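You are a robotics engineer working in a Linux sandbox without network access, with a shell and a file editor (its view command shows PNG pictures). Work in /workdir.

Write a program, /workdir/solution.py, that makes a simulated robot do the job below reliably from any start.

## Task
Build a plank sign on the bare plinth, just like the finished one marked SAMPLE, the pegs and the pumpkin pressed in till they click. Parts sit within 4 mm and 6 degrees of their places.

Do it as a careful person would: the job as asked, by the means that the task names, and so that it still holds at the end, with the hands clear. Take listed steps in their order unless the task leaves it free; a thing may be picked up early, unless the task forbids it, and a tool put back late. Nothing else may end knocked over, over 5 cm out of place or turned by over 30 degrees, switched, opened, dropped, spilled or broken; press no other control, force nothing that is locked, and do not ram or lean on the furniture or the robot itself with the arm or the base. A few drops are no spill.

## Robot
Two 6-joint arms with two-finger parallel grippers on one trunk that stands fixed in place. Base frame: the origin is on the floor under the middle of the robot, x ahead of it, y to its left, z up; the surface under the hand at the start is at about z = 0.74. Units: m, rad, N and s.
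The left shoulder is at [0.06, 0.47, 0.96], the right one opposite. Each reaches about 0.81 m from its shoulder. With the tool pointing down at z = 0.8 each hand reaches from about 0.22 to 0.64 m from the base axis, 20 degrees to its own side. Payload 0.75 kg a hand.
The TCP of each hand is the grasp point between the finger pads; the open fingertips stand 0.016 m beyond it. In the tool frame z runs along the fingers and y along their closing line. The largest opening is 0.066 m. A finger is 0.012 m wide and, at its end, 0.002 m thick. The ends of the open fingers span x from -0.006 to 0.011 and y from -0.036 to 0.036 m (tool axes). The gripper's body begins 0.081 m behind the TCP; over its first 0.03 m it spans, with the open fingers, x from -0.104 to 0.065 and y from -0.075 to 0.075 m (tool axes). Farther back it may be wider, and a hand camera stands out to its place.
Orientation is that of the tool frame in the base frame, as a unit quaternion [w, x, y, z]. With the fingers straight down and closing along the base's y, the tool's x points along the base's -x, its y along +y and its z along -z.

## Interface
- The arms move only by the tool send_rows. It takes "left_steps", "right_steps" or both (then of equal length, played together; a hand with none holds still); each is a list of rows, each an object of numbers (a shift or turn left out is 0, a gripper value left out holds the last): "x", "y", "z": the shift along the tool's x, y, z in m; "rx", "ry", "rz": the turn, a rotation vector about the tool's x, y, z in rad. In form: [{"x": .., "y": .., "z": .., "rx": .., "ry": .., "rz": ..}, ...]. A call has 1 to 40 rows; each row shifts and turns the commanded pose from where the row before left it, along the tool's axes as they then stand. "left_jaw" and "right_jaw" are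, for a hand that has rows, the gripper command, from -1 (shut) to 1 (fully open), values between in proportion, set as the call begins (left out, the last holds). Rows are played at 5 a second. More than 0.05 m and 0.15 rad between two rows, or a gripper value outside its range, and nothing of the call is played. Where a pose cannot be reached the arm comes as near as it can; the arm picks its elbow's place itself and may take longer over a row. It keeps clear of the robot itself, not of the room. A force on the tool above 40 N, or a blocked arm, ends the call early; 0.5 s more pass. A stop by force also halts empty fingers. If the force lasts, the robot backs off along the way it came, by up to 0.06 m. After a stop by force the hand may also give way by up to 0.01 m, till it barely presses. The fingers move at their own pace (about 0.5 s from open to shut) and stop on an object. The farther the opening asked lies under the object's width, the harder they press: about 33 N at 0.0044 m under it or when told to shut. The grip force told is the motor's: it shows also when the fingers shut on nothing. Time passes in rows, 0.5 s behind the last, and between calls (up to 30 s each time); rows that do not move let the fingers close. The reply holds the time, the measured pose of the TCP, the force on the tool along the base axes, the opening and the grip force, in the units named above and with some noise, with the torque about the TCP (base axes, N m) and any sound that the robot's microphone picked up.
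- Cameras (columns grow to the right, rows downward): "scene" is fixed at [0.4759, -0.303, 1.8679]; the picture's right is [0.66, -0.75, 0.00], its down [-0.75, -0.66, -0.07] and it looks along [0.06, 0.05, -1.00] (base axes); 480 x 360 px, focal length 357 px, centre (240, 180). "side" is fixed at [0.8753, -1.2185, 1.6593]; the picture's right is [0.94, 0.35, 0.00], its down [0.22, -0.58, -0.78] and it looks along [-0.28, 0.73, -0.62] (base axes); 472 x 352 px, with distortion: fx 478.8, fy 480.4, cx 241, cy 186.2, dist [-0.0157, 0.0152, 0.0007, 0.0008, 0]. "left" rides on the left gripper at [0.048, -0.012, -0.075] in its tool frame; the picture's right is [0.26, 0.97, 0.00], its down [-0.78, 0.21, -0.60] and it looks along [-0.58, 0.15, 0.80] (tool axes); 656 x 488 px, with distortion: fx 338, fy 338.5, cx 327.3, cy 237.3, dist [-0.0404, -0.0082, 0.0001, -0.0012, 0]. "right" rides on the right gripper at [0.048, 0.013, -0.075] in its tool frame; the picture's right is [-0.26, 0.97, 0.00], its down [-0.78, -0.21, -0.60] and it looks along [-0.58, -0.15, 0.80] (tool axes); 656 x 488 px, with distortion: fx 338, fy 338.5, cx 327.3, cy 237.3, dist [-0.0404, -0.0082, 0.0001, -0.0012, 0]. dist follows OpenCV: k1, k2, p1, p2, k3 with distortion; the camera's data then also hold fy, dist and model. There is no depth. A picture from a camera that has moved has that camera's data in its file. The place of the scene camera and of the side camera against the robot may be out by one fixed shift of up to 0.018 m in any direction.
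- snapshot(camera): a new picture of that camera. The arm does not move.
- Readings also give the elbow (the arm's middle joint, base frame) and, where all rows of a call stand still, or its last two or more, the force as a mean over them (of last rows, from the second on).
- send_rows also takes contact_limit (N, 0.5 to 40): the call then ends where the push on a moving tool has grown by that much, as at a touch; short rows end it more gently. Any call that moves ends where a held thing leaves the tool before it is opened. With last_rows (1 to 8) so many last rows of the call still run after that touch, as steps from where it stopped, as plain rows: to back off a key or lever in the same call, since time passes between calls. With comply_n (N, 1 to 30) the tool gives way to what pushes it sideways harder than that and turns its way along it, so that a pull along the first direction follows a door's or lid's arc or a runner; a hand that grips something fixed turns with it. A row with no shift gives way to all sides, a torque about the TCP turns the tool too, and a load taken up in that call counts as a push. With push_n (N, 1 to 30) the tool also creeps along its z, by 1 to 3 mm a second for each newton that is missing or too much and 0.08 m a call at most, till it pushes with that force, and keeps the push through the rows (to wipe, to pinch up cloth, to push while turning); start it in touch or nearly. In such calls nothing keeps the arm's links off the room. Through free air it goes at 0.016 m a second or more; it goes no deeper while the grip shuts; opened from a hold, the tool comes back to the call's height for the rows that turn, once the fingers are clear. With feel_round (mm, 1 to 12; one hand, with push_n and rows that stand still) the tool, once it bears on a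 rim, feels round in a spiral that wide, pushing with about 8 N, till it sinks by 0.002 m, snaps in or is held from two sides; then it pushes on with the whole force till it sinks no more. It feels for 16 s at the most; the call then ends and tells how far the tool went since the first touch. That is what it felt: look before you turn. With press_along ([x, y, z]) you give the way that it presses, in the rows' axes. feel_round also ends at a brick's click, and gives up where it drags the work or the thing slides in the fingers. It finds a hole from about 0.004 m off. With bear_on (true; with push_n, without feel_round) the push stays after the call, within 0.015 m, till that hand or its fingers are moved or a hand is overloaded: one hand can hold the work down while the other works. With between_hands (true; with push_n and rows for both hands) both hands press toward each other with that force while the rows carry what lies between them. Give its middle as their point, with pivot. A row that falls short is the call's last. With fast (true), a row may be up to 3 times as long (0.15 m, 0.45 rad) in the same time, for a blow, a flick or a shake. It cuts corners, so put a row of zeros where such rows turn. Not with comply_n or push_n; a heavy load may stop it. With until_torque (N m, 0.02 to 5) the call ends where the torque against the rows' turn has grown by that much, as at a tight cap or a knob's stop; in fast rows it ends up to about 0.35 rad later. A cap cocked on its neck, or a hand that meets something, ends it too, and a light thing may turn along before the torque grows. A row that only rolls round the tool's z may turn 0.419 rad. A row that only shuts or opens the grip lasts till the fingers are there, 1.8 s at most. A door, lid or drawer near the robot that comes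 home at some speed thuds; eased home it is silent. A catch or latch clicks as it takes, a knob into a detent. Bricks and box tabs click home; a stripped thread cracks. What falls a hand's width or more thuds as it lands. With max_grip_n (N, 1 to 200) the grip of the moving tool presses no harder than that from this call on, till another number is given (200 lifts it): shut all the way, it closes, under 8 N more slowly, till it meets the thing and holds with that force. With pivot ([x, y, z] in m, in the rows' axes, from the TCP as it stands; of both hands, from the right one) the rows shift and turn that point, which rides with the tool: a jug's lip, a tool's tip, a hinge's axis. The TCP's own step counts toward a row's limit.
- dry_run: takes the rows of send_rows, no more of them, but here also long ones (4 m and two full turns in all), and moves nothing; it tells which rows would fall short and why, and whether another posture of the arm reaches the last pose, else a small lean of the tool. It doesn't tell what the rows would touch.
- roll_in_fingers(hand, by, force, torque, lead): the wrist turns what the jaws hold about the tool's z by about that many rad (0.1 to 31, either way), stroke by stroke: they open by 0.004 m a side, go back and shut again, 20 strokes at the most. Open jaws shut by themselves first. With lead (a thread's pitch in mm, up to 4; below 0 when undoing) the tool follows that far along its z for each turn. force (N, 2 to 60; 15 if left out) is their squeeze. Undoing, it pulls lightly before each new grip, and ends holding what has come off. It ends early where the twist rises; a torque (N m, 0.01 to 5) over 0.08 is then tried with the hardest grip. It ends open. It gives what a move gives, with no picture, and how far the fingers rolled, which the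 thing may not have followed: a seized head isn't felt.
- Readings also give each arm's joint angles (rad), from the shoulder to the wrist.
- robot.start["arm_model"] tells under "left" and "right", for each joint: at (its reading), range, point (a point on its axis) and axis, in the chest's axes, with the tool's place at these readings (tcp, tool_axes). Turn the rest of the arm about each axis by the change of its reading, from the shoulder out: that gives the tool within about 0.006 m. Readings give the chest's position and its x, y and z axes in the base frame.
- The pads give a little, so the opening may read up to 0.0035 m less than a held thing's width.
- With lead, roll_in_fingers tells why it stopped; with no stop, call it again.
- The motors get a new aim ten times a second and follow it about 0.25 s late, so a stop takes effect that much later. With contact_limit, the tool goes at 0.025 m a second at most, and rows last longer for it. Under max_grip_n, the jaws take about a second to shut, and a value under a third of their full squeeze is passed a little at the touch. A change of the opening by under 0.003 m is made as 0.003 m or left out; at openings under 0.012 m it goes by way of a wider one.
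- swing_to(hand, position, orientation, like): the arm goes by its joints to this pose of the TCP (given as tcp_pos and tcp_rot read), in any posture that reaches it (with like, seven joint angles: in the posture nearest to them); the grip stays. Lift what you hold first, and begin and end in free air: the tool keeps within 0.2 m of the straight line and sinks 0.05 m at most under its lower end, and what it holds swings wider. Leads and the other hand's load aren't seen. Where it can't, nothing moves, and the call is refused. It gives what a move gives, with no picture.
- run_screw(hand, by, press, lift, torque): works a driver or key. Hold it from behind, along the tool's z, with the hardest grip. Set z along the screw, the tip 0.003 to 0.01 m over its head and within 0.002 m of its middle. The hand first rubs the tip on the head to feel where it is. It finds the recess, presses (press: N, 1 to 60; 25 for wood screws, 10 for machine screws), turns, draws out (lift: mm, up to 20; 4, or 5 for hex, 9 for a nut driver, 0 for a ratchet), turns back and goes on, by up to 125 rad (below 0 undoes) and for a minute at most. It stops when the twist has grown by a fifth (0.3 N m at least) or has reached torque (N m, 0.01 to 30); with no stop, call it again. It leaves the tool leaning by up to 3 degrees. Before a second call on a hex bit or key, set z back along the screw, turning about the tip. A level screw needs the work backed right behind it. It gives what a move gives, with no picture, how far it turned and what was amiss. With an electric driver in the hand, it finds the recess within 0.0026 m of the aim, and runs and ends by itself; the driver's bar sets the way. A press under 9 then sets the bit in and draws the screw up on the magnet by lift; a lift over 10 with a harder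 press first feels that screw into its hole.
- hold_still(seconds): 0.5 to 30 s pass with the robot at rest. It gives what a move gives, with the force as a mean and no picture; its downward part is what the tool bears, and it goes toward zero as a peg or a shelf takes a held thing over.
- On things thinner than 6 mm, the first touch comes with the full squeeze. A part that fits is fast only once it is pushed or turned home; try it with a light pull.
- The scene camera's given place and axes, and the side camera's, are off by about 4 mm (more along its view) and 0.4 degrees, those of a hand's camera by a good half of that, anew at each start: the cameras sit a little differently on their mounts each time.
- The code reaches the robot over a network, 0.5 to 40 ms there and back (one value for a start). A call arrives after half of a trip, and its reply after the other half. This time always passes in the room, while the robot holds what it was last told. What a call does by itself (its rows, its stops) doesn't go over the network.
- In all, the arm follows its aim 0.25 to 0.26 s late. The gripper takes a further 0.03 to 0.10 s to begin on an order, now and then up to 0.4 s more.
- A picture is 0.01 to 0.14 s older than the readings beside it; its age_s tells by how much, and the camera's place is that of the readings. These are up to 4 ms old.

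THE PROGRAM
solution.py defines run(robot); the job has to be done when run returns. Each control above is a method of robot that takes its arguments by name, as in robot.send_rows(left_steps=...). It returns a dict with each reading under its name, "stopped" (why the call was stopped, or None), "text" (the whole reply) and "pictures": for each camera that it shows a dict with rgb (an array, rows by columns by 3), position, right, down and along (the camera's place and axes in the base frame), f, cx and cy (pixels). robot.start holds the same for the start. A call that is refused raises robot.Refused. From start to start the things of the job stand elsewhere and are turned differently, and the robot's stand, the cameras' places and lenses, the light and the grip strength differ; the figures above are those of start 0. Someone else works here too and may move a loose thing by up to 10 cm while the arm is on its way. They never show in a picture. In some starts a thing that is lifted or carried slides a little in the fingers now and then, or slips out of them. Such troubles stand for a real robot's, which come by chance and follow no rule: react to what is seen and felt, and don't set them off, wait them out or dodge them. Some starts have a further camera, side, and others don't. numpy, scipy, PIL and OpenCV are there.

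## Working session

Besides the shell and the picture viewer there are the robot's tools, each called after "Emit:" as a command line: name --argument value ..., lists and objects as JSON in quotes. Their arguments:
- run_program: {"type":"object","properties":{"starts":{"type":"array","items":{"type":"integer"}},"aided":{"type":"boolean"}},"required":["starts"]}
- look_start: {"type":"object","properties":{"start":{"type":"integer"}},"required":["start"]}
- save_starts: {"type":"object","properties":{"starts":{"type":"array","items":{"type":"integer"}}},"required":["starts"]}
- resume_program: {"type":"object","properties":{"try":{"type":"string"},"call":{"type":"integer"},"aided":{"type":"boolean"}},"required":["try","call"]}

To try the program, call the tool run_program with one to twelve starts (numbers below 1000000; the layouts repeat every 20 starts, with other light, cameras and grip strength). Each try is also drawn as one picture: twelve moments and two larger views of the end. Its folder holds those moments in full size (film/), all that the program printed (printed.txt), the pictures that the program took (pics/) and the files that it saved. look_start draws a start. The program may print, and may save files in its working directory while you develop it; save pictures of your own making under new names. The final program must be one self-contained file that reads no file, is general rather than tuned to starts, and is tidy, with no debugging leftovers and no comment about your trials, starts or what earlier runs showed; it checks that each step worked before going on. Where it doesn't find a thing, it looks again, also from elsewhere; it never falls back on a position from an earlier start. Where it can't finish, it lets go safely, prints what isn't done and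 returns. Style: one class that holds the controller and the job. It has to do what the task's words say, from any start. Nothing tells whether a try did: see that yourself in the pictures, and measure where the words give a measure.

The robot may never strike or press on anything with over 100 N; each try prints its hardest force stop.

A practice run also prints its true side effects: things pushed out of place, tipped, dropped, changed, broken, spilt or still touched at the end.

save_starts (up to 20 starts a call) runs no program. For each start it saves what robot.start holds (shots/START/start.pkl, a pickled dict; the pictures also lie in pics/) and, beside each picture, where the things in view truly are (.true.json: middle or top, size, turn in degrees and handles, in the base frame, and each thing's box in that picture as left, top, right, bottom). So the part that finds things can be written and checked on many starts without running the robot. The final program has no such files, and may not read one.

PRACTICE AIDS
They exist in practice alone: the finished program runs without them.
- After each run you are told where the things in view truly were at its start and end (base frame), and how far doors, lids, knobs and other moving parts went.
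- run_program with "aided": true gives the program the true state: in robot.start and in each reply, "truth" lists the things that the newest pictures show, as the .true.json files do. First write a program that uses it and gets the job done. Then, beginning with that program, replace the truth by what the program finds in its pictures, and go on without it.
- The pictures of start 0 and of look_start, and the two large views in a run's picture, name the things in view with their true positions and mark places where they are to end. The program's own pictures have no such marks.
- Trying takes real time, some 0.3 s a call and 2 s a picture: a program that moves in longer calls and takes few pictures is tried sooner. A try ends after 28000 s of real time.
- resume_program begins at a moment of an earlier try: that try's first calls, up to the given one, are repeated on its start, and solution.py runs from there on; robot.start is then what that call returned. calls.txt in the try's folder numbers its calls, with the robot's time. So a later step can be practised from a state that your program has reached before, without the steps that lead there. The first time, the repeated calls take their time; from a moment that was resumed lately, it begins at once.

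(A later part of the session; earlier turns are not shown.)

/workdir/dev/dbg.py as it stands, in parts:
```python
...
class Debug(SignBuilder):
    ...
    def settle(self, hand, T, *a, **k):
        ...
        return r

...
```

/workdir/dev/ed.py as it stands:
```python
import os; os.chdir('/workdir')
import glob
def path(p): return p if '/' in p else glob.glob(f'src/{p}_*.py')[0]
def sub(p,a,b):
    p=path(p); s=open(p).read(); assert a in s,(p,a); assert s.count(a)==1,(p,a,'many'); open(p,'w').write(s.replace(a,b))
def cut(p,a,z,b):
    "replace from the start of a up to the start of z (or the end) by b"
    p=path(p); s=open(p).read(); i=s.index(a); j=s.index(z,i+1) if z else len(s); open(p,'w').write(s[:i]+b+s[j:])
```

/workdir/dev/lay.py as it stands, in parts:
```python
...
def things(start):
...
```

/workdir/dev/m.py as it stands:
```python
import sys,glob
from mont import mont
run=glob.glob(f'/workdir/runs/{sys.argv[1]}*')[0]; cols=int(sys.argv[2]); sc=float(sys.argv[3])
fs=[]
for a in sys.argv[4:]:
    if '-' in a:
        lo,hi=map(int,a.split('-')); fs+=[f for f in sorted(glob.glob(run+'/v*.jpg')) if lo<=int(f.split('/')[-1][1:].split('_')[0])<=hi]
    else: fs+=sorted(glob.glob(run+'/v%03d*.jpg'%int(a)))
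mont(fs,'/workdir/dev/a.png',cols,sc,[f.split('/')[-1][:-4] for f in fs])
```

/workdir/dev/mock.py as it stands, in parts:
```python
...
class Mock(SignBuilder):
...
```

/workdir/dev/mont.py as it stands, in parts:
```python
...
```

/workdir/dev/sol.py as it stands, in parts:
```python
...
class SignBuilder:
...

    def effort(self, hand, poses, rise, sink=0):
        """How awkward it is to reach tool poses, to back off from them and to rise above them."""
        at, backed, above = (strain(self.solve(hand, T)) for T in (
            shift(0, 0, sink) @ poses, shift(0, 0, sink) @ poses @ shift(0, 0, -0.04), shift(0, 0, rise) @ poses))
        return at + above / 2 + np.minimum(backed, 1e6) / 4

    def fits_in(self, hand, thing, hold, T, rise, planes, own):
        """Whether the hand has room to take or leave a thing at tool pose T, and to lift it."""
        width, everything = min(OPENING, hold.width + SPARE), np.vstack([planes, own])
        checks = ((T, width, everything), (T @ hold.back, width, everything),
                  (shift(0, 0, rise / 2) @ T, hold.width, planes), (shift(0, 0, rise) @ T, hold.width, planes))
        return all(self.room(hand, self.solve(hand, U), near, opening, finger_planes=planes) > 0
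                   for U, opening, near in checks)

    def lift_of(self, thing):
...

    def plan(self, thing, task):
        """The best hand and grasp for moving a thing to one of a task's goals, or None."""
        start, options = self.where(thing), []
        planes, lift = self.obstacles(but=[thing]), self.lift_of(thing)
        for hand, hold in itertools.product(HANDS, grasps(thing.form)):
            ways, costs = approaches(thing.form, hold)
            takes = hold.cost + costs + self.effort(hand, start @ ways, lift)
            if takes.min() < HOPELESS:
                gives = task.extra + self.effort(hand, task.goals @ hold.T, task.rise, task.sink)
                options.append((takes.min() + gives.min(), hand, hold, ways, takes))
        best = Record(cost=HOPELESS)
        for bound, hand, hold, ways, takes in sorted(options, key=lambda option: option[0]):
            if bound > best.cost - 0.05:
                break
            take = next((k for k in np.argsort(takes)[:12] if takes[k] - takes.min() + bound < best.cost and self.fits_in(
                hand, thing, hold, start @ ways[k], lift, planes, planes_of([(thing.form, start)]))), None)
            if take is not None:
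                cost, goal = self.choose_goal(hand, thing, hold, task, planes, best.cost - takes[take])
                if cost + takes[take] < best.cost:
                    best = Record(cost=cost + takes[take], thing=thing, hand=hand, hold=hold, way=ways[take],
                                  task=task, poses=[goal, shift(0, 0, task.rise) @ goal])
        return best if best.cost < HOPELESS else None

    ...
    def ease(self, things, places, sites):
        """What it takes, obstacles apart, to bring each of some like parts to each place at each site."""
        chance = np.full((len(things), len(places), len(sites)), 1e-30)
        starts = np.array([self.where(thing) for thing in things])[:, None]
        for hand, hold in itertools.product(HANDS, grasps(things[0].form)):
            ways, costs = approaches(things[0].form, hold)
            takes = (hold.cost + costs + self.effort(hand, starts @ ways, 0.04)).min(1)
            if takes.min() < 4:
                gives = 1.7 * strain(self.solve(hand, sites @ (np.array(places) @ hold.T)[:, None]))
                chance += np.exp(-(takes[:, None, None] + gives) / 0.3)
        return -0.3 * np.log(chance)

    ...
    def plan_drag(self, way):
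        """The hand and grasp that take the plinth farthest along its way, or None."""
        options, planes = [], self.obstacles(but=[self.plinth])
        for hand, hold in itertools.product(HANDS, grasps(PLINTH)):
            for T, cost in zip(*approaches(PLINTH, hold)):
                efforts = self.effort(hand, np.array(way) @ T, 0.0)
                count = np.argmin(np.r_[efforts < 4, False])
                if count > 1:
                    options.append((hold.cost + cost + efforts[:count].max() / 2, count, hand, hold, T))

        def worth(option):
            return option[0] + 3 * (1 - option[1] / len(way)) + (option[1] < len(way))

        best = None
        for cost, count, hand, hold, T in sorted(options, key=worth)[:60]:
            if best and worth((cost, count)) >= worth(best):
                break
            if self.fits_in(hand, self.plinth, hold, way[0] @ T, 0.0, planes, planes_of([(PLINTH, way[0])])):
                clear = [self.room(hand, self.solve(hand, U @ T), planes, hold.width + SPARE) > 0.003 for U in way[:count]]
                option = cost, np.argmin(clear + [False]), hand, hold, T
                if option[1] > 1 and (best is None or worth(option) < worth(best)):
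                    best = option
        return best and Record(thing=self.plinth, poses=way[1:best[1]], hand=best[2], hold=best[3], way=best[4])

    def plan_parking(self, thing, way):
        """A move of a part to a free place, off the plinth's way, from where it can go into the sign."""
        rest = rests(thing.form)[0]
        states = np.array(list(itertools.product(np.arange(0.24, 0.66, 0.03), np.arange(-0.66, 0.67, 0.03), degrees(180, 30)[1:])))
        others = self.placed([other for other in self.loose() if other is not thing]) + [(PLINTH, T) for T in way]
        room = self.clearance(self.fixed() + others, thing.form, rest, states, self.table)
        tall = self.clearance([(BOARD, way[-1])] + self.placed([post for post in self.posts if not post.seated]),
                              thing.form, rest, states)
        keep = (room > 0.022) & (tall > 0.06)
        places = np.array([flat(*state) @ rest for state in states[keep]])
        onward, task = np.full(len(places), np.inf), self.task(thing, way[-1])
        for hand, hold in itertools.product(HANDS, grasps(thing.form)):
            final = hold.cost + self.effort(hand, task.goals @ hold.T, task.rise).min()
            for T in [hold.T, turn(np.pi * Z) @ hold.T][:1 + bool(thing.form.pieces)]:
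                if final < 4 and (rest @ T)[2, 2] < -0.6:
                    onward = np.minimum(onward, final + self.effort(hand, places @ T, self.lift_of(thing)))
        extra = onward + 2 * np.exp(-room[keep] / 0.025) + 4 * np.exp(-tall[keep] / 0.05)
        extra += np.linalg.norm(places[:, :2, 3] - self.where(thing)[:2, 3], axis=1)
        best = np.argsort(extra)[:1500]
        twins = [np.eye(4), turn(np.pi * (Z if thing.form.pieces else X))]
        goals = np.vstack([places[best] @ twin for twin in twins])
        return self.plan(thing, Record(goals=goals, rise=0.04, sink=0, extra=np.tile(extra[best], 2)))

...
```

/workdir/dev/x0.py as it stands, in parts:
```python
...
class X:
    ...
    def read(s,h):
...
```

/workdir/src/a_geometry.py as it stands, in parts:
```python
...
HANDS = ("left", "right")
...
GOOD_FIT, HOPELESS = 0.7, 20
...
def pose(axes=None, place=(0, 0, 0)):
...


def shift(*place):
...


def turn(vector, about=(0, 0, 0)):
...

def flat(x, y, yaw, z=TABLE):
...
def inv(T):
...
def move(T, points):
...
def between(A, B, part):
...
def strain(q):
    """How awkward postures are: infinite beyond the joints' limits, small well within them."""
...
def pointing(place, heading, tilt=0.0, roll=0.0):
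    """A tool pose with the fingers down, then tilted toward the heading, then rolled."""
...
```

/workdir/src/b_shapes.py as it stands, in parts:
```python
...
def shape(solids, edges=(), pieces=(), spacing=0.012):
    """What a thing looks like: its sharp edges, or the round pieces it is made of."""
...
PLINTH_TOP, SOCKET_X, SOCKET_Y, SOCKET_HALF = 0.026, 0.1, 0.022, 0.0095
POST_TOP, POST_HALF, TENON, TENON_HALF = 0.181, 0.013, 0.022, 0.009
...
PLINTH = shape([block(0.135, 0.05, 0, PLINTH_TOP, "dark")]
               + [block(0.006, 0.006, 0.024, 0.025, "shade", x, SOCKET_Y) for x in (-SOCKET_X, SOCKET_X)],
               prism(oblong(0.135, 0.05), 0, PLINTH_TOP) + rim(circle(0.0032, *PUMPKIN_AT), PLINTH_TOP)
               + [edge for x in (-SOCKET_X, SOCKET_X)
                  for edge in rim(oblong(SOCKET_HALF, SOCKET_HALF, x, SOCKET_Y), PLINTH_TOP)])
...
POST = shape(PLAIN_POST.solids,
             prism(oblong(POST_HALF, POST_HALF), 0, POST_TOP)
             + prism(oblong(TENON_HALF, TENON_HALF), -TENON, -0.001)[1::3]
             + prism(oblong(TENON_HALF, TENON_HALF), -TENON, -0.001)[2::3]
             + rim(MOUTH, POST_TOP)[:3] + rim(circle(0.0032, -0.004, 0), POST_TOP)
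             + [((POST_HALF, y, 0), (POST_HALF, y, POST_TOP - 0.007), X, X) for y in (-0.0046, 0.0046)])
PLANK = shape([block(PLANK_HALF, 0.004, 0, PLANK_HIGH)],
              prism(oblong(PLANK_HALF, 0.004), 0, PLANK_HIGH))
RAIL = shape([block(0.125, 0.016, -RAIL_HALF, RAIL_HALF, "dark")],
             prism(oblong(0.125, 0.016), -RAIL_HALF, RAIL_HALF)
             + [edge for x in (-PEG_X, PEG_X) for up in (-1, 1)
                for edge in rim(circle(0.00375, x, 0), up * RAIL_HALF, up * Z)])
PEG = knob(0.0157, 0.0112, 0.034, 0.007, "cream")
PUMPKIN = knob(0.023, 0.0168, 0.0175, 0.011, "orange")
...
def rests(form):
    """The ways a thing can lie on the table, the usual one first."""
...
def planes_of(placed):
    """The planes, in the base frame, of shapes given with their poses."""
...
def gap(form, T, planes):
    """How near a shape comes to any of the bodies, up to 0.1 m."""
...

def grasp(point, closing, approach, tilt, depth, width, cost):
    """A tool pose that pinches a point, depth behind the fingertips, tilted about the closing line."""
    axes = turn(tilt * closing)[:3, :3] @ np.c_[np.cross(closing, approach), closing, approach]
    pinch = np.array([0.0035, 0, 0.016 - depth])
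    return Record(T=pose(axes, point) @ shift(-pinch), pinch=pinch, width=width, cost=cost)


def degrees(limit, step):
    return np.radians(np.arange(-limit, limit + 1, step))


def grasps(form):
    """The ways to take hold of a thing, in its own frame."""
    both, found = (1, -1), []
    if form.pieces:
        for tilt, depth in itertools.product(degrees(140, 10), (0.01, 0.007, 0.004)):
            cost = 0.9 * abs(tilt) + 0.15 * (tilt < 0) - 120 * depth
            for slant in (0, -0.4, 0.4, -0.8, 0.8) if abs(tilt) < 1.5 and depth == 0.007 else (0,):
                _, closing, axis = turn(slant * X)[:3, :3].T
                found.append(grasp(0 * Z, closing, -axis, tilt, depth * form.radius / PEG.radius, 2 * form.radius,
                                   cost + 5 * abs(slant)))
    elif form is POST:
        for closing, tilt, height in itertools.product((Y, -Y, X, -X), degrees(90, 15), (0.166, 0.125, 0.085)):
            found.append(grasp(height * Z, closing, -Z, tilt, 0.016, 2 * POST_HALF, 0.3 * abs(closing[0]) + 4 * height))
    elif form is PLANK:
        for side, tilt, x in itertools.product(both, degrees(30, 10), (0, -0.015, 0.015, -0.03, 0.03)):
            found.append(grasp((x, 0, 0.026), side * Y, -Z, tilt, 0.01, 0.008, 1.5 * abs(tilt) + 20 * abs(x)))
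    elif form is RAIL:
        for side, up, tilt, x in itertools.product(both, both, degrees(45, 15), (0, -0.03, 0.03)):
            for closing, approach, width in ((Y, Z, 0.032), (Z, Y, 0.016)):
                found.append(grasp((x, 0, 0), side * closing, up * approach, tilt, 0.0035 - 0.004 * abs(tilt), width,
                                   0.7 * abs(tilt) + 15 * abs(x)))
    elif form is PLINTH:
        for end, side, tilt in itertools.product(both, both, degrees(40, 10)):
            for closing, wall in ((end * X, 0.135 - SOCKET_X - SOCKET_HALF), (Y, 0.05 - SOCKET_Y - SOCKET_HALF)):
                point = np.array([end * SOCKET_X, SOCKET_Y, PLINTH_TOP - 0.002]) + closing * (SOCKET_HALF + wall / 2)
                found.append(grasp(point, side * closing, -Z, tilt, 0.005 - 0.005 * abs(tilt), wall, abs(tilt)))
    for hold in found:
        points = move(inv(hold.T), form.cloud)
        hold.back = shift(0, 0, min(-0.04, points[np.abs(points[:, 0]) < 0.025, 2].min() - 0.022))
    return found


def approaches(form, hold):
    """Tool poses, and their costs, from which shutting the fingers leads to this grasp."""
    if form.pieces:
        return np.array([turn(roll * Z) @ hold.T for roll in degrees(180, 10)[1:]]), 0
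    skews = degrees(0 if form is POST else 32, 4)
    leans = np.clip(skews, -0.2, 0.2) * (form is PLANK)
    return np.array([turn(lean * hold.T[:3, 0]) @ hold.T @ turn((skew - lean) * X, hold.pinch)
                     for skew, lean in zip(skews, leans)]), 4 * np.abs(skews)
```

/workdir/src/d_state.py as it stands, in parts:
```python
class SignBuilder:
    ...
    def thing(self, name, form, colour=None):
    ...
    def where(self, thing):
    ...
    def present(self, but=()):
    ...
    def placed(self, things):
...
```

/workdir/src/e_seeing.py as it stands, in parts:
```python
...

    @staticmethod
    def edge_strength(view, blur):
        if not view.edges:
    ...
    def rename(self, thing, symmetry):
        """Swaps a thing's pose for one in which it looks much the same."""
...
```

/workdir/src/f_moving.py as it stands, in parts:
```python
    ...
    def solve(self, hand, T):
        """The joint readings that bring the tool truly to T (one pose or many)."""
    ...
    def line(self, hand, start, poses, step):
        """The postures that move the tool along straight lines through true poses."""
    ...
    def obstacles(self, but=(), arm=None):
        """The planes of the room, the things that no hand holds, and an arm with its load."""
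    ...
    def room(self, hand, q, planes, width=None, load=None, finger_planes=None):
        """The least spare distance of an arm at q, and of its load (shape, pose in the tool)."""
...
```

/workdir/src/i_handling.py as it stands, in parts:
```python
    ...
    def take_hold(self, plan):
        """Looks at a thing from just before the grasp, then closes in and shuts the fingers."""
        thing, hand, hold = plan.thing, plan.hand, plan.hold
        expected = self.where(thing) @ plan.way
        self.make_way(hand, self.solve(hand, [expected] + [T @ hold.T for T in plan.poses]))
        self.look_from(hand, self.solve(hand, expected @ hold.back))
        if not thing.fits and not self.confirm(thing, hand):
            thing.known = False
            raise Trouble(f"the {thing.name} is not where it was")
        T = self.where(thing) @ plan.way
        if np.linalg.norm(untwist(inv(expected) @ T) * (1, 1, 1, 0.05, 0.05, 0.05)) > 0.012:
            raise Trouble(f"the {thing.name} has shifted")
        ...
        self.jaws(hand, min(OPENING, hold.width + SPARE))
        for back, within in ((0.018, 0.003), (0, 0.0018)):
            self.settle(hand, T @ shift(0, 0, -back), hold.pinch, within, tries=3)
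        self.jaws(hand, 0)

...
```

View /workdir/dev/a.png

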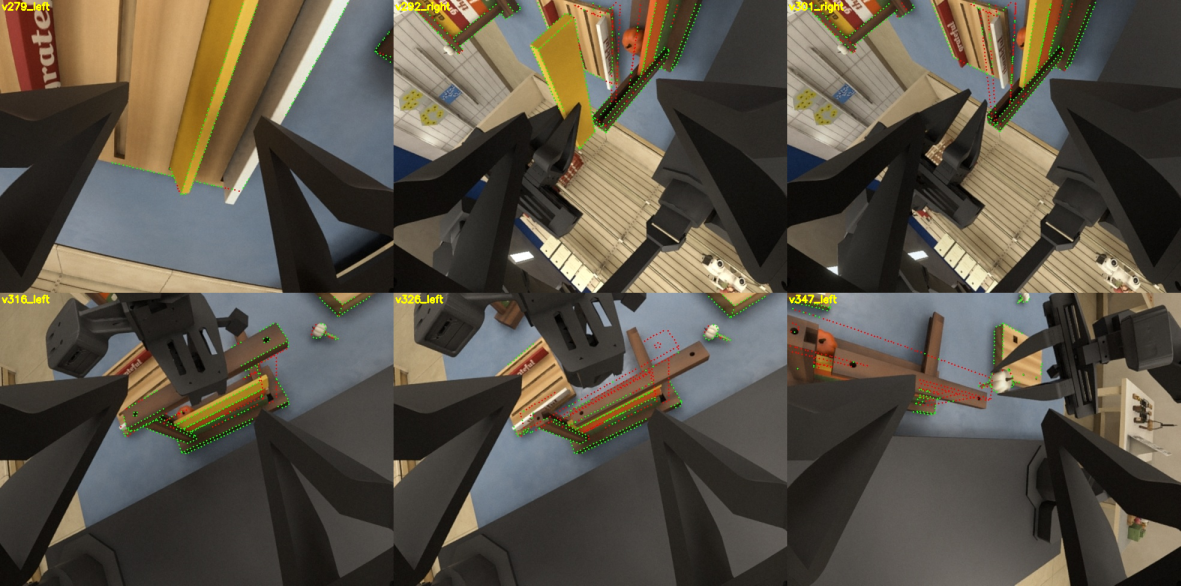

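```bash
cd /workdir && python dev/m.py 034 3 0.6 296 298 301 304 314 321; ls runs/034*/film; sed -n 286,304p runs/034*/calls.txt | tr '\n' ';'
```

```text
00_330s.png
01_368s.png
02_389s.png
03_434s.png
04_489s.png
05_553s.png
06_582s.png
07_647s.png
08_719s.png
09_805s.png
10_850s.png
11_940s.png
286 738.8 s send_rows;287 738.8 s snapshot;288 741.2 s send_rows;289 750.7 s send_rows;290 752.7 s send_rows;291 757.6 s send_rows;292 757.7 s snapshot;293 760.7 s send_rows;294 763.1 s send_rows;295 768.2 s send_rows;296 768.3 s snapshot;297 770.9 s send_rows;298 770.9 s snapshot;299 772.1 s send_rows;300 774.2 s send_rows;301 774.2 s snapshot;302 780.3 s send_rows;303 786.5 s send_rows;304 786.5 s snapshot;
```

View /workdir/dev/a.png

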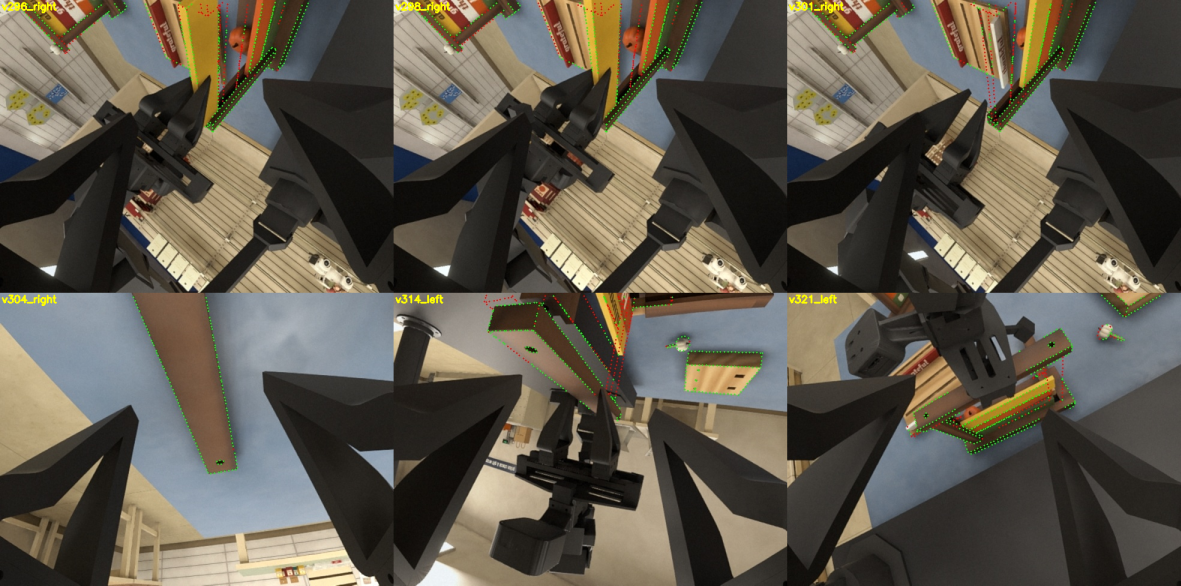

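```bash
cd /workdir && python - <<'E'
import cv2,numpy as np,glob
d=glob.glob('runs/034*')[0]
ims=[cv2.imread(f) for f in (d+'/film/07_647s.png',d+'/film/08_719s.png',d+'/film/09_805s.png')]
print(ims[0].shape)
ims=[cv2.resize(i,(520,int(520*i.shape[0]/i.shape[1]))) for i in ims]
a=cv2.imread(d+'/v301_right.jpg')[0:260,250:550]; a=cv2.resize(a,(520,ims[0].shape[0]))
cv2.imwrite('dev/a.png',np.vstack([np.hstack(ims[:2]),np.hstack([ims[2],a])]))
E
```

```text
(400, 640, 3)
```

View /workdir/dev/a.png

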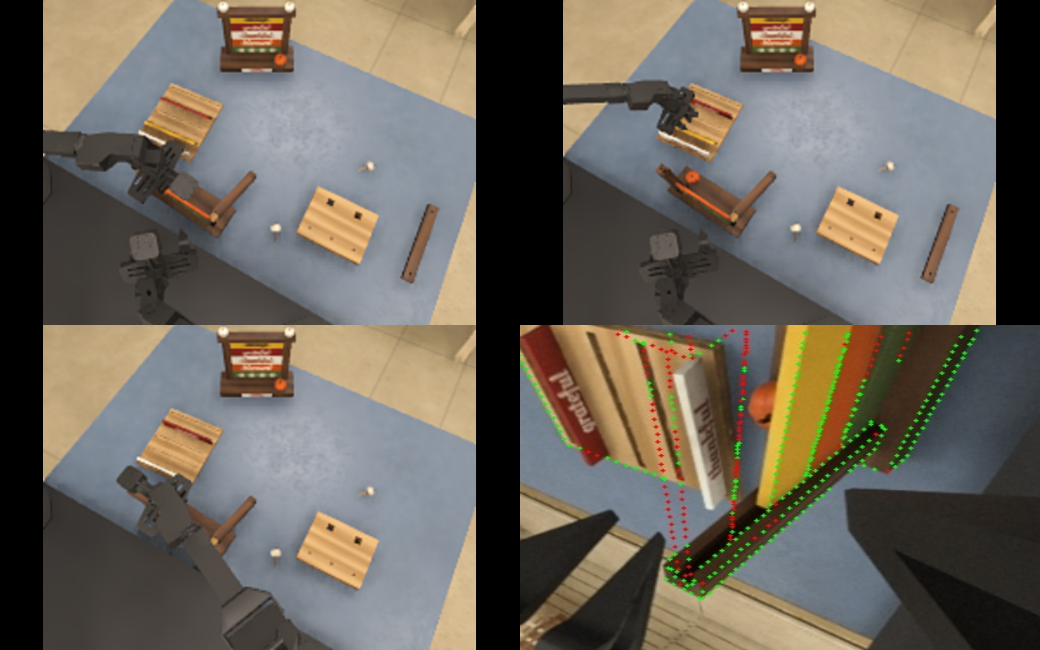

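```bash
cd /workdir; cat dev/mock.py dev/mockall.sh dev/t.py; cat dev/lay.py | head -30
```

```text
"""Ideal-robot test of the planning on the saved layouts (optionally jittered)."""
from t import *
import traceback
class Mock(SignBuilder):
    def __init__(s,lay,seed=0,jit=0):
        st=pickle.load(open(f'/workdir/shots/{lay}/start.pkl','rb')); super().__init__(Record(start=st))
        s.out=[]; s.rows=0; s.calls=0; s.snaps=0; r=np.random.default_rng(seed*100+lay); TR=truth(lay)
        get=lambda n:[t for t in TR if n in t['name']]
        P=lambda t:flat(*t['centre'][:2],np.radians(t['yaw']))
        pr=P(get('green plank')[0]); a,b=sorted(get('grooved post'),key=lambda t:-t['centre'][1])
        qr=flat(*(np.add(a['centre'],b['centre'])[:2]/2),np.radians(b['yaw']))@shift(0,-.05,0)
        sp=np.full(6,1e-4); s.cov*=1e-2
        s.put(s.plank_rack,pr,sp); s.put(s.post_rack,qr,sp); s.put(s.plinth,P(get('bare')[0]),sp)
        s.put(s.sample,flat(max(.79,pr[0,3]+.26),pr[1,3]+.02,np.radians(-78)),sp); s.put(s.rail,P(get('rail')[0])@rests(RAIL)[0],sp)
        s.posts[0].value=s.posts[0].value@turn(-np.pi/2*Z)
        for p in s.posts: p.form=POST
        s.planks=[s.planks[k] for k in(2,4,0,3,1)]
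        for th,L in((s.pegs[0],get('cream')[:1]),(s.pegs[1],get('cream')[1:]),([s.pumpkin][0],get('orange wooden'))):
            t=L[0] if L else dict(centre=[.4,-.62,.76],tilt=84)
            for _ in range(50):
                T=flat(*t['centre'][:2],r.uniform(-np.pi,np.pi))@rests(th.form)[2 if t['tilt']<20 else 0]
                T=T@shift(0,0,.012 if th.form is PEG else .004)
                if t['centre'][2]>.772 and t['tilt']>20: T=shift(0,0,.016)@T
                if gap(th.form,T,planes_of(s.placed(s.present())))>-.001: break
            s.put(th,T,sp)
        s.table=np.zeros(MAP_SIZE,np.uint8); s.table[50:345,48:235]=1
        for h,a in s.arms.items(): a.q=a.sent=s.resting(h); a.anchored=True
    def say(s,*a): s.out.append(' '.join('%.2f'%x if isinstance(x,(float,np.floating)) else str(x) for x in a))
    def follow(s,hand,path,pace=1.,tremble=0,push=None):
        a=s.arms[hand]; s.rows+=len(spaced([a.q]+list(path),pace))+max(2,tremble); s.calls+=1; a.q=a.sent=path[-1]; s.sounds.append('snap')
    def jaws(s,hand,w): s.arms[hand].width=w or s.grip-.002; s.rows+=2; s.calls+=1
    def snap(s,c): s.snaps+=1; return Record(camera=c,lens=s.lenses[c],q=s.arms[c].q,width=s.arms[c].width)
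    def study(s,v):
        G=s.present(but=[s.sample]); m=s.outline(v,G)
        for t in G: t.fits=None
        if m is not None:
            gain=(m.across.T*m.weight)@m.across@s.cov; s.cov=s.cov-s.cov@np.linalg.solve(np.eye(len(gain))+gain,gain)
            for t,n in zip(G,np.bincount(m.owner,minlength=len(G))): t.fits=True if n>=14 else None
        return v
    def take_hold(s,p):
        s.grip=p.hold.width; T=s.where(p.thing)@p.way
        skew=0 if p.thing.form.pieces else np.degrees(untwist(inv(p.hold.T)@p.way)[3])
        s.say(' ',p.thing.name[:3]+p.thing.name[-1],p.hand[0],'c%.1f'%getattr(p,'cost',0),'t%.0f'%np.degrees(np.arccos(-np.clip(p.hold.T[2,2],-1,1))),*(['SKEW%.0f'%skew] if abs(skew)>1 else []),*(['cl%.0f'%np.degrees(np.arcsin(T[2,1]))] if p.thing.form.pieces and abs(T[2,1])>.1 else []))
        super().take_hold(p)
    def park(s,t,way): s.say('| PARK'); super().park(t,way)
    def drag(s,way): s.say('| DRAG',len(way),'->%.2f %.2f %.0f'%(*way[-1][:2,3],np.degrees(yaw_of(way[-1])))); super().drag(way)
    def mount(s,t): s.say('|'); super().mount(t)
    def survey(s): pass
    def route(s,h,g,pl):
        r=super().route(h,g,pl); a=s.arms[h]
        if r is None: s.say('NOROUTE',*[s.room(h,q,pl,load=a.held and (a.held.form,a.held.value))*1e3 for q in(a.q,g)],a.width*1e3,s.tool(h)[:3,3],s.tool(h,g)[:3,3])
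        return r
if __name__=='__main__':
    seed=int(sys.argv[1])
    for lay in map(int,sys.argv[2:]):
        b=Mock(lay,seed); t0=time.time()
        try: b.build(); res='ok'
        except Trouble as e: res='FAIL '+str(e)+' @'+'>'.join(f.name for f in traceback.extract_tb(e.__traceback__)[2:] if 'sol.py' in f.filename)
        print(lay,res,'cpu %.0f sim %.0f snaps %d'%(time.time()-t0,b.rows*.2+b.calls*.5,b.snaps),' '.join(b.out).replace('   ',' ') if res!="ok" or os.environ.get("V") else " ".join(o for o in b.out if "|" in o and len(o)>1),flush=True)
#!/bin/bash
cd /workdir; export OMP_NUM_THREADS=1 OPENBLAS_NUM_THREADS=1; python dev/t.py
python dev/mock.py $1 0 1 2 3 4 5 6 7 8 9 > dev/o1.txt 2>&1 & sleep 1
python dev/mock.py $1 10 11 12 13 14 15 16 17 18 19 > dev/o2.txt 2>&1; wait; cat dev/o1.txt dev/o2.txt
import sys,json,glob,pickle,time,os
sys.path.insert(0,'/workdir/dev')
src=''.join(open(f).read() for f in sorted(glob.glob('/workdir/src/[a-y]_*.py')))
open('/workdir/dev/sol.py','w').write(src)
from sol import *
from lay import things as truth
from mont import mont
np.set_printoptions(precision=3,suppress=True,linewidth=200)
def load(f):
    p=json.load(open(f[:-4]+'.json')); p['rgb']=cv2.imread(f)[...,::-1].copy(); return p
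def draw(b,view,things=None,sc=1,crop=None):
    im=cv2.resize(np.uint8(view.rgb)[...,::-1].copy(),None,fx=sc,fy=sc,interpolation=cv2.INTER_CUBIC)
    m=b.outline(view,things or b.present(),spacing=4 if sc>1 else 6)
    if m is not None:
        o,p=find_edges(view.rgb,m.pixels,m.normals,3); ok=((p>0)&(abs(o)<(.9+1.2*m.slop)[:,None])).any(1)
        for u,k in zip(m.pixels,ok): cv2.circle(im,tuple(((u+.5)*sc).astype(int)),1,(0,255,0) if k else (0,0,255),-1)
    return im
import json,numpy as np,cv2,sys
def things(start):
    T={}
    for c in('scene','left','right','side'):
        try: L=json.load(open(f'shots/{start}/pics/000_{c}.true.json'))['things']
        except FileNotFoundError: continue
        for t in L: T[(t['name'],tuple(t['centre']))]=t
    return list(T.values())
if __name__=='__main__':
    ims=[]
    S=270
    for s in range(20):
        im=np.full((int(.85*S),int(1.35*S),3),255,np.uint8)
        px=lambda p:(int((.62-p[1])*S),int((.95-p[0])*S))
        for y in(.47,-.47):
            for r in(.56,.72): cv2.circle(im,px((.06,y)),int(r*S),(200,200,200),1)
        cv2.line(im,px((.2,1)),px((.2,-1)),(0,0,0),1)
        for t in things(s):
            n=t['name']; c=np.array(t['centre'][:2]); a=np.radians(t['yaw']); R=np.array([[np.cos(a),-np.sin(a)],[np.sin(a),np.cos(a)]])
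            sz={'bare sign plinth':(.27,.1,(0,0,200)),'post and peg rack':(.2,.16,(0,150,200)),'plank rack':(.21,.24,(0,150,200)),'sign cap rail':(.25,.032,(200,0,0)),'grooved post':(.026,.026,(0,0,0))}.get(n)
            if n.endswith(' plank'): sz=(.19,.008,(0,150,0))
            if 'sample' in n.lower(): sz=(.27,.1,(100,100,100))
            if sz:
                P=np.array([px(c+R@[i*sz[0]/2,j*sz[1]/2]) for i,j in((1,1),(1,-1),(-1,-1),(-1,1))]); cv2.polylines(im,[P],True,sz[2],1,cv2.LINE_AA)
                if 'plinth' in n:
                    for k in(-1,1): cv2.circle(im,px(c+R@[k*.1,.022]),3,(0,0,200),-1)
            elif 'pumpkin' in n and t['centre'][2]<.78 and c[0]<.73: cv2.circle(im,px(c),5,(0,100,255) if 'orange' in n else (200,0,200),-1)
        cv2.putText(im,str(s),(3,14),0,.5,(0,0,0)); cv2.rectangle(im,(0,0),im.shape[1::-1],(0,0,0)); ims.append(im)
    cv2.imwrite('dev/a.png',np.vstack([np.hstack(ims[i:i+4]) for i in range(0,20,4)]))
    print([t['name'] for t in things(0)])
```

```bash
cd /workdir && python dev/lay.py >/dev/null; python - <<'E'
import sys; sys.path.insert(0,'dev')
from lay import things
for s in range(20):
    print(s,'; '.join('%s %.2f %.2f %.3f t%d'%(t['name'][:3],*t['centre'],t['tilt']) for t in things(s) if 'pumpkin' in t['name'] and t['centre'][0]<.76 and t['centre'][2]<.82))
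E
```

```text
0 cre 0.34 -0.11 0.754 t84; cre 0.45 -0.68 0.754 t84; ora 0.37 -0.27 0.758 t55
1 cre 0.54 -0.47 0.754 t84; cre 0.30 -0.37 0.774 t2; ora 0.27 -0.31 0.762 t84
2 cre 0.36 -0.11 0.754 t84; cre 0.31 -0.26 0.754 t84; ora 0.26 0.05 0.778 t84
3 cre 0.37 -0.04 0.754 t84; cre 0.59 -0.45 0.754 t84; ora 0.42 -0.27 0.762 t84
4 cre 0.31 -0.35 0.754 t84; cre 0.55 -0.29 0.754 t84; ora 0.50 -0.55 0.762 t84
5 cre 0.40 -0.14 0.754 t84; cre 0.39 -0.28 0.775 t2; ora 0.56 -0.11 0.762 t84
6 cre 0.33 -0.25 0.754 t84; cre 0.65 -0.42 0.754 t84; ora 0.33 -0.54 0.762 t84
7 cre 0.59 -0.12 0.754 t84; cre 0.49 -0.09 0.754 t84; ora 0.68 -0.07 0.762 t84
8 cre 0.72 -0.22 0.754 t84; cre 0.51 -0.51 0.754 t84; ora 0.32 -0.21 0.762 t84
9 cre 0.39 -0.15 0.754 t84; cre 0.50 -0.46 0.774 t4; ora 0.50 -0.21 0.762 t84
10 cre 0.33 -0.30 0.754 t84; cre 0.50 -0.54 0.754 t84; ora 0.33 -0.19 0.762 t84
11 cre 0.66 -0.18 0.754 t84; cre 0.40 -0.31 0.754 t84; ora 0.38 -0.23 0.762 t84
12 cre 0.35 -0.20 0.754 t84; cre 0.68 -0.44 0.754 t84; ora 0.55 -0.37 0.762 t84
13 cre 0.27 -0.23 0.754 t84; cre 0.40 0.05 0.754 t84; ora 0.37 -0.13 0.762 t84
14 cre 0.35 -0.30 0.754 t84; cre 0.69 -0.40 0.754 t84; ora 0.34 -0.42 0.762 t84
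15 cre 0.35 -0.19 0.754 t84; cre 0.62 -0.45 0.754 t84; ora 0.55 -0.32 0.762 t84
16 cre 0.25 -0.21 0.754 t84; cre 0.70 -0.14 0.754 t84; ora 0.59 -0.06 0.762 t84
17 cre 0.36 -0.30 0.754 t84; cre 0.72 -0.32 0.754 t84; ora 0.35 -0.45 0.762 t84
18 cre 0.67 -0.22 0.754 t84; cre 0.47 -0.25 0.754 t84; ora 0.68 -0.57 0.762 t84
19 cre 0.61 -0.35 0.754 t84; cre 0.25 -0.17 0.754 t84; ora 0.28 -0.06 0.762 t84
```

View /workdir/dev/a.png

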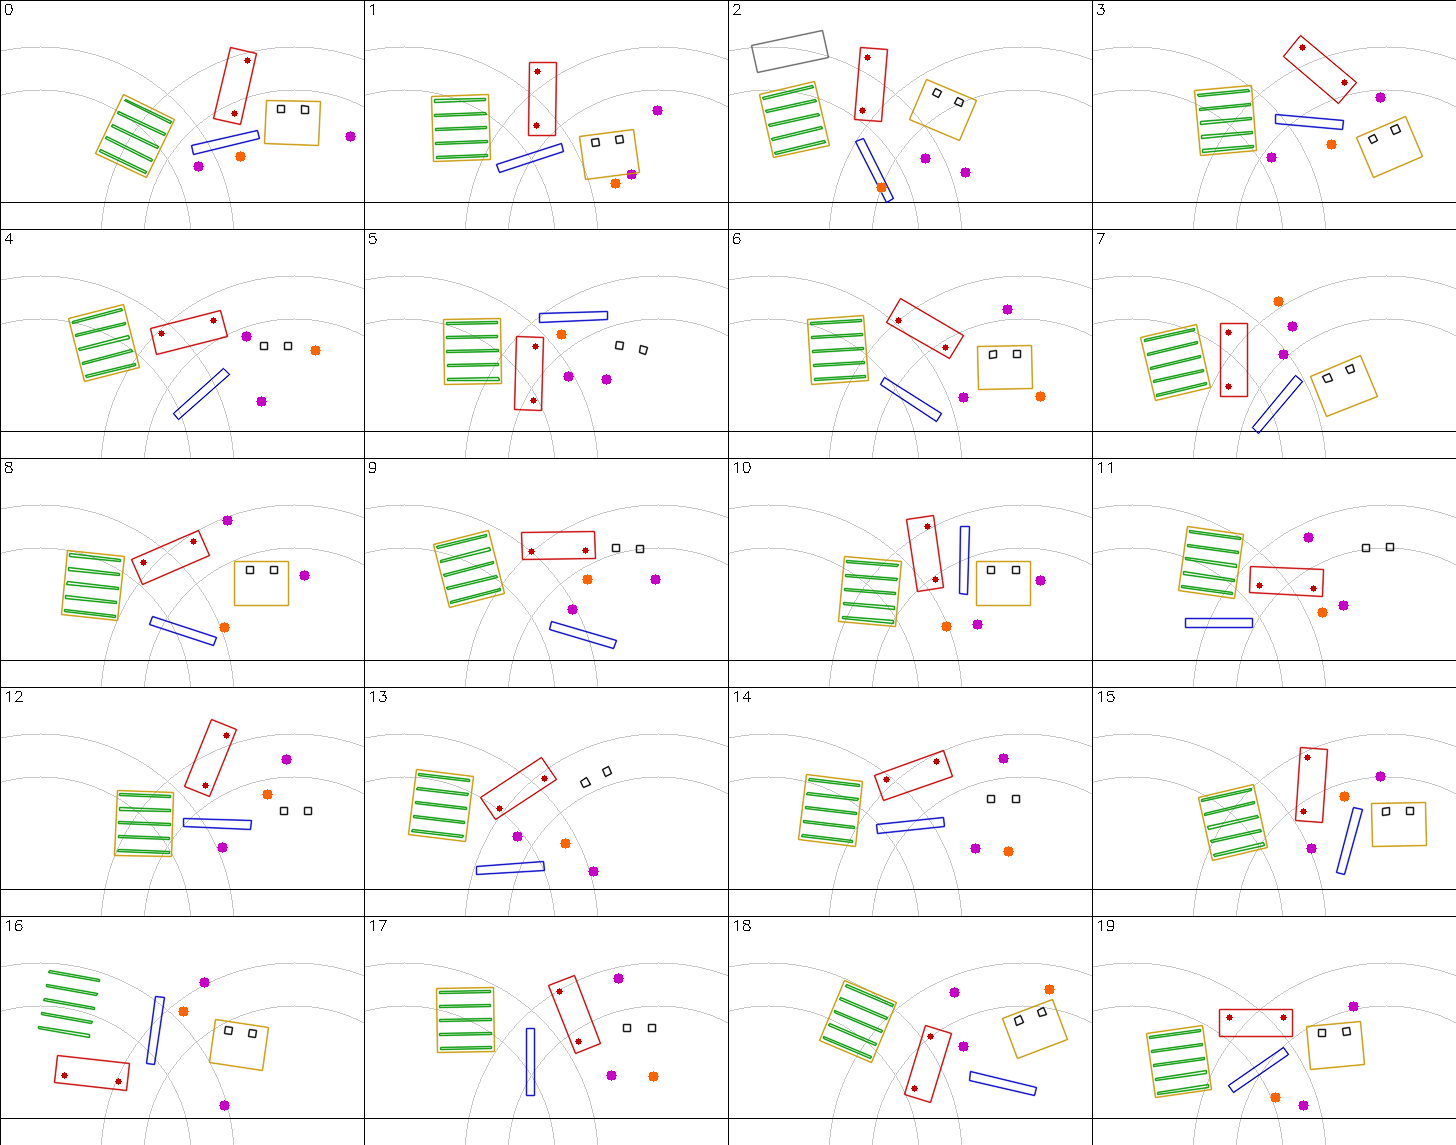

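```bash
cd /workdir && cat > dev/k1.py <<'E'
from mock import *
def take(b,th):
    start=b.where(th); planes=b.obstacles(but=[th]); own=planes_of([(th.form,start)]); opts=[]
    for hand,hold in itertools.product(HANDS,grasps(th.form)):
        ways,c=approaches(th.form,hold); t=hold.cost+c+b.effort(hand,start@ways,b.lift_of(th))
        opts+=[(x,hand,hold,w) for x,w in zip(t,ways) if x<HOPELESS]
    opts.sort(key=lambda o:o[0])
    for n,(x,hand,hold,w) in enumerate(opts[:1500]):
        if b.fits_in(hand,th,hold,start@w,b.lift_of(th),planes,own): return '%.0f'%x
    return '-' if not opts else 'X'
for lay in map(int,sys.argv[1:]):
    b=Mock(lay,0)
    for th in b.pegs+[b.pumpkin]:
        T=b.where(th); r=[]
        for yaw in np.arange(12)*np.pi/6:
            th.value=flat(*T[:2,3],yaw)@rests(th.form)[0] if T[2,2]<.9 else T
            r.append(take(b,th) if gap(th.form,th.value,planes_of(b.placed(b.present(but=[th]))))>-.001 or T[2,2]>.9 else '.')
        th.value=T; print(lay,th.name,T[:2,3].round(2),' '.join(r),flush=True)
    print(lay,'rail',take(b,b.rail))
E
export OMP_NUM_THREADS=1; (python dev/k1.py 1 7 8 3 > dev/o1.txt &  sleep 2; python dev/k1.py 16 18 5 10 > dev/o2.txt; wait); cat dev/o1.txt dev/o2.txt
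```

```text
1 peg [ 0.53 -0.47] 0 0 -0 -0 0 0 0 0 0 -0 -0 0
1 peg [ 0.3  -0.37] -1 -1 -1 -1 -1 -1 -1 -1 -1 -1 -1 -1
1 pumpkin [ 0.27 -0.31] . . . X . . . 1 . X . .
1 rail 1
7 peg [ 0.58 -0.13] 0 1 0 1 5 2 1 1 2 2 3 1
7 peg [ 0.5 -0.1] -0 0 0 1 1 1 1 1 1 1 1 0
7 pumpkin [ 0.68 -0.07] - - - - - - - - - - - -
7 rail 0
8 peg [ 0.71 -0.21] 2 X X X X X 3 X X X X 3
8 peg [ 0.53 -0.51] 0 -0 -0 -0 0 0 0 0 0 0 0 0
8 pumpkin [ 0.32 -0.21] 0 0 0 0 -0 -0 -0 0 0 -0 -0 0
8 rail 0
3 peg [ 0.38 -0.04] -0 0 0 -0 -0 0 1 1 1 0 0 0
3 peg [ 0.59 -0.44] 0 0 0 0 0 1 1 1 0 0 -0 0
3 pumpkin [ 0.42 -0.27] 0 0 0 0 -0 -0 0 0 0 -0 -0 -0
3 rail 0
16 peg [ 0.24 -0.22] 1 1 1 X 1 -0 0 -0 1 X 1 1
16 peg [ 0.69 -0.13] X X X X X X X X X X X X
16 pumpkin [ 0.6  -0.06] 1 1 2 4 X X 2 2 3 X X 3
16 rail 1
18 peg [ 0.66 -0.21] 1 1 0 3 5 2 2 2 2 X 5 1
18 peg [ 0.46 -0.26] 0 0 0 -0 -0 0 0 0 0 0 -0 -0
18 pumpkin [ 0.68 -0.57] X X X X X X X X X X X X
18 rail 1
5 peg [ 0.41 -0.15] -0 0 0 0 -0 0 0 0 0 0 -0 -0
5 peg [ 0.39 -0.28] -1 -1 -1 -1 -1 -1 -1 -1 -1 -1 -1 -1
5 pumpkin [ 0.56 -0.11] -0 0 0 0 1 1 1 1 1 1 1 1
5 rail X
10 peg [ 0.34 -0.31] 0 0 0 0 -0 0 -0 -0 -0 0 -0 0
10 peg [ 0.5  -0.53] X 2 . . . 3 X 5 1 0 1 X
10 pumpkin [ 0.33 -0.19] 0 0 0 0 -0 -0 -0 0 0 -0 -0 -0
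10 rail 1
```

```bash
cd /workdir/dev && python - <<'E'
from ed import *
cut('b','def grasp(point','def degrees','''def grasp(point, closing, approach, tilt, depth, width, cost):
    """A tool pose that pinches a point, depth behind the fingertips, tilted about the closing line.

    Its ways are the tool poses, each with a cost, from which shutting the fingers leads to it.
    """
    axes = turn(tilt * closing)[:3, :3] @ np.c_[np.cross(closing, approach), closing, approach]
    pinch = np.array([0.0035, 0, 0.016 - depth])
    T = pose(axes, point) @ shift(-pinch)
    return Record(T=T, pinch=pinch, width=width, ways=T[None], costs=np.array([cost]))


''')
cut('b','def grasps(form)',None,'''def grasps(form):
    """The ways to take hold of a thing, in its own frame."""
    both, found = (1, -1), []
    if form.pieces:
        for tilt, depth in itertools.product(degrees(140, 10), (0.01, 0.007, 0.004)):
            found.append(grasp(0 * Z, Y, -Z, tilt, depth * form.radius / PEG.radius, 2 * form.radius,
                               0.9 * abs(tilt) + 0.15 * (tilt < 0) + 1.2 - 120 * depth))
    elif form is POST:
        for closing, tilt, height in itertools.product((Y, -Y, X, -X), degrees(90, 15), (0.166, 0.125, 0.085)):
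            found.append(grasp(height * Z, closing, -Z, tilt, 0.016, 2 * POST_HALF, 0.3 * abs(closing[0]) + 4 * height))
    elif form is PLANK:
        for side, tilt, x in itertools.product(both, degrees(30, 10), (0, -0.015, 0.015, -0.03, 0.03)):
            found.append(grasp((x, 0, 0.026), side * Y, -Z, tilt, 0.01, 0.008, 1.5 * abs(tilt) + 20 * abs(x)))
    elif form is RAIL:
        for side, up, tilt, x in itertools.product(both, both, degrees(45, 15), (0, -0.03, 0.03, -0.08, 0.08)):
            for closing, approach, width in ((Y, Z, 0.032), (Z, Y, 0.016)):
                found.append(grasp((x, 0, 0), side * closing, up * approach, tilt, 0.0035 - 0.004 * abs(tilt), width,
                                   0.7 * abs(tilt) + 500 * x * x))
    elif form is PLINTH:
        for end, side, tilt in itertools.product(both, both, degrees(40, 10)):
            for closing, wall in ((end * X, 0.135 - SOCKET_X - SOCKET_HALF), (Y, 0.05 - SOCKET_Y - SOCKET_HALF)):
                point = np.array([end * SOCKET_X, SOCKET_Y, PLINTH_TOP - 0.002]) + closing * (SOCKET_HALF + wall / 2)
                found.append(grasp(point, side * closing, -Z, tilt, 0.005 - 0.005 * abs(tilt), wall, abs(tilt)))
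    skews = degrees(0 if form is POST else 32, 4)
    leans = np.clip(skews, -0.2, 0.2) * (form is PLANK)
    for hold in found:
        points = move(inv(hold.T), form.cloud)
        hold.back = shift(0, 0, min(-0.04, points[np.abs(points[:, 0]) < 0.025, 2].min() - 0.022))
        if form.pieces:
            hold.ways = np.array([turn(roll * Z) @ hold.T for roll in degrees(180, 10)[1:]])
        else:
            hold.ways = np.array([turn(lean * hold.T[:3, 0]) @ hold.T @ turn((skew - lean) * X, hold.pinch)
                                  for skew, lean in zip(skews, leans)])
            hold.costs = hold.costs + 4 * np.abs(skews)
    return found


def rough_grasps(form, T):
    """Ways to take a peg or the pumpkin at T from above, good enough to lay it down elsewhere."""
    found, tilts = [], np.radians([-30, -15, 0, 15, 30, 40, 46, 50, 54])
    for heading, tilt, depth in itertools.product(degrees(180, 10)[1:], tilts, (0.009, 0.005, 0.001)):
        axes = pointing(0 * Z, heading, tilt)[:3, :3]
        _, closing, approach = axes.T @ T[:3, :3]
        if abs(closing[2]) < 0.83:
            found.append(grasp(0 * Z, closing, approach, 0, depth * form.radius / PEG.radius, 2 * form.radius,
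                               3 * closing[2] ** 2 + abs(tilt) / 2 + 1.2 - 120 * depth))
            found[-1].back = shift(axes[2] * (0.022 + 1.3 * form.radius))
    return found


for graspable in (PEG, PUMPKIN, POST, PLANK, RAIL, PLINTH):
    graspable.grasps = grasps(graspable)
''')
cut('h','    def effort(','    def fits_in(','''    def effort(self, hand, hold, poses, rise, sink=0):
        """How awkward it is to reach tool poses, to back off from them and to rise above them."""
        at, backed, above = (strain(self.solve(hand, T)) for T in (
            shift(0, 0, sink) @ poses, shift(0, 0, sink) @ poses @ hold.back, shift(0, 0, rise) @ poses))
        return at + above / 2 + backed / 4

''')
cut('h','    def plan(self','    @staticmethod\n    def clearance','''    def plan(self, thing, task, holds=None):
        """The best hand and grasp for moving a thing to one of a task's goals, or None."""
        start, planes, lift = self.where(thing), self.obstacles(but=[thing]), self.lift_of(thing)
        options = [(hold.costs + self.effort(hand, hold, start @ hold.ways, lift), hand, hold)
                   for hand, hold in itertools.product(HANDS, holds or thing.form.grasps)]
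        best, own = Record(cost=HOPELESS), planes_of([(thing.form, start)])
        for takes, hand, hold in sorted(options, key=lambda option: option[0].min()):
            if takes.min() + np.min(task.extra) > best.cost - 0.1:
                break
            gives = self.giving(hand, hold, task)
            take = next((k for k in np.argsort(takes)[:12] if takes[k] + gives.min() < best.cost - 0.1
                         and self.fits_in(hand, hold, start @ hold.ways[k], lift, planes, own)), None)
            if take is not None:
                cost, goal = self.choose_goal(hand, thing, hold, task, planes, best.cost - takes[take])
                if goal is not None:
                    best = Record(cost=cost + takes[take], thing=thing, hand=hand, hold=hold, way=hold.ways[take],
                                  task=task, poses=[goal, shift(0, 0, task.rise) @ goal])
        return best if best.cost < HOPELESS else None

    def giving(self, hand, hold, task):
        return task.extra + self.effort(hand, hold, task.goals @ hold.T, task.rise, task.sink)

    def choose_goal(self, hand, thing, hold, task, planes, limit=HOPELESS):
        """The cost and the pose of the easiest goal at which a hand with this grasp has room."""
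        costs = self.giving(hand, hold, task)
        for k in np.argsort(costs)[:25]:
            T = shift(0, 0, task.sink) @ task.goals[k]
            if costs[k] < limit and self.fits_in(hand, hold, T @ hold.T, task.rise - task.sink, planes,
                                                 planes_of([(thing.form, T)])):
                return costs[k], task.goals[k]
        return np.inf, None

''')
sub('h','def fits_in(self, hand, thing, hold, T,','def fits_in(self, hand, hold, T,')
sub('h','''        for hand, hold in itertools.product(HANDS, grasps(things[0].form)):
            ways, costs = approaches(things[0].form, hold)
            takes = (hold.cost + costs + self.effort(hand, starts @ ways, 0.04)).min(1)
''','''        for hand, hold in itertools.product(HANDS, things[0].form.grasps):
            takes = (hold.costs + self.effort(hand, hold, starts @ hold.ways, 0.04)).min(1)
''')
sub('h','''        for hand, hold in itertools.product(HANDS, grasps(PLINTH)):
            for T, cost in zip(*approaches(PLINTH, hold)):
                efforts = self.effort(hand, np.array(way) @ T, 0.0)''','''        for hand, hold in itertools.product(HANDS, PLINTH.grasps):
            for T, cost in zip(hold.ways, hold.costs):
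                efforts = self.effort(hand, hold, np.array(way) @ T, 0.0)''')
sub('h','(hold.cost + cost + efforts','(cost + efforts')
sub('h','self.fits_in(hand, self.plinth, hold,','self.fits_in(hand, hold,')
cut('h','        onward, task = np.full',None,'''        onward, task = np.full(len(places), 8.0), self.task(thing, way[-1])
        for hand, hold in itertools.product(HANDS, thing.form.grasps):
            final = hold.costs.min() + self.giving(hand, hold, task).min()
            for T in [hold.T, turn(np.pi * Z) @ hold.T][:1 + bool(thing.form.pieces)]:
                if final < 4 and (rest @ T)[2, 2] < -0.6:
                    onward = np.minimum(onward, final + self.effort(hand, hold, places @ T, self.lift_of(thing)))
        extra = onward + 2 * np.exp(-room[keep] / 0.025) + 4 * np.exp(-tall[keep] / 0.05)
        extra += np.linalg.norm(places[:, :2, 3] - self.where(thing)[:2, 3], axis=1)
        holds = None
        if thing.form.pieces:
            self.rename(thing, turn(np.arctan2(*self.where(thing)[2, 1::-1]) * Z))
            holds = rough_grasps(thing.form, self.where(thing))
        else:
            places, extra = np.vstack([places, places @ turn(np.pi * X)]), np.tile(extra, 2)
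        return self.plan(thing, Record(goals=places, rise=0.04, sink=0, extra=extra), holds) if len(places) else None
''')
sub('i','''        for back, within in ((0.018, 0.003), (0, 0.0018)):
            self.settle(hand, T @ shift(0, 0, -back), hold.pinch, within, tries=3)
''','''        for part, within in ((0.45, 0.003), (0, 0.0018)):
            self.settle(hand, between(T, T @ hold.back, part), hold.pinch, within, tries=3)
''')
s=open('dev/k1.py').read()
s=s.replace("grasps(th.form)","rough_grasps(th.form,start) if th.form.pieces else th.form.grasps").replace("ways,c=approaches(th.form,hold); t=hold.cost+c+b.effort(hand,","ways=hold.ways; t=hold.costs+b.effort(hand,hold,").replace("fits_in(hand,th,hold","fits_in(hand,hold")
open('dev/k1.py','w').write(s)
E
cd ..; export OMP_NUM_THREADS=1; (python dev/k1.py 1 7 8 > dev/o1.txt 2>&1 &  sleep 3; python dev/k1.py 16 18 5 10 > dev/o2.txt; wait); cat dev/o1.txt dev/o2.txt | grep "[X-] \|rail\|rror"
```

```text
1 pumpkin [ 0.27 -0.31] . . . X . . . 3 . X . .
1 rail 1
7 pumpkin [ 0.68 -0.07] - - - - - - - - - - - -
7 rail 0
8 peg [ 0.71 -0.21] 3 4 X X 5 4 3 4 X X 5 4
8 rail 0
16 peg [ 0.69 -0.13] X X X X - X X X X X - X
16 pumpkin [ 0.6  -0.06] 2 2 3 4 X 3 2 2 3 4 X 3
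16 rail 1
18 pumpkin [ 0.68 -0.57] X X X X X X X X X X X X
18 rail 1
5 rail X
10 rail 1
```

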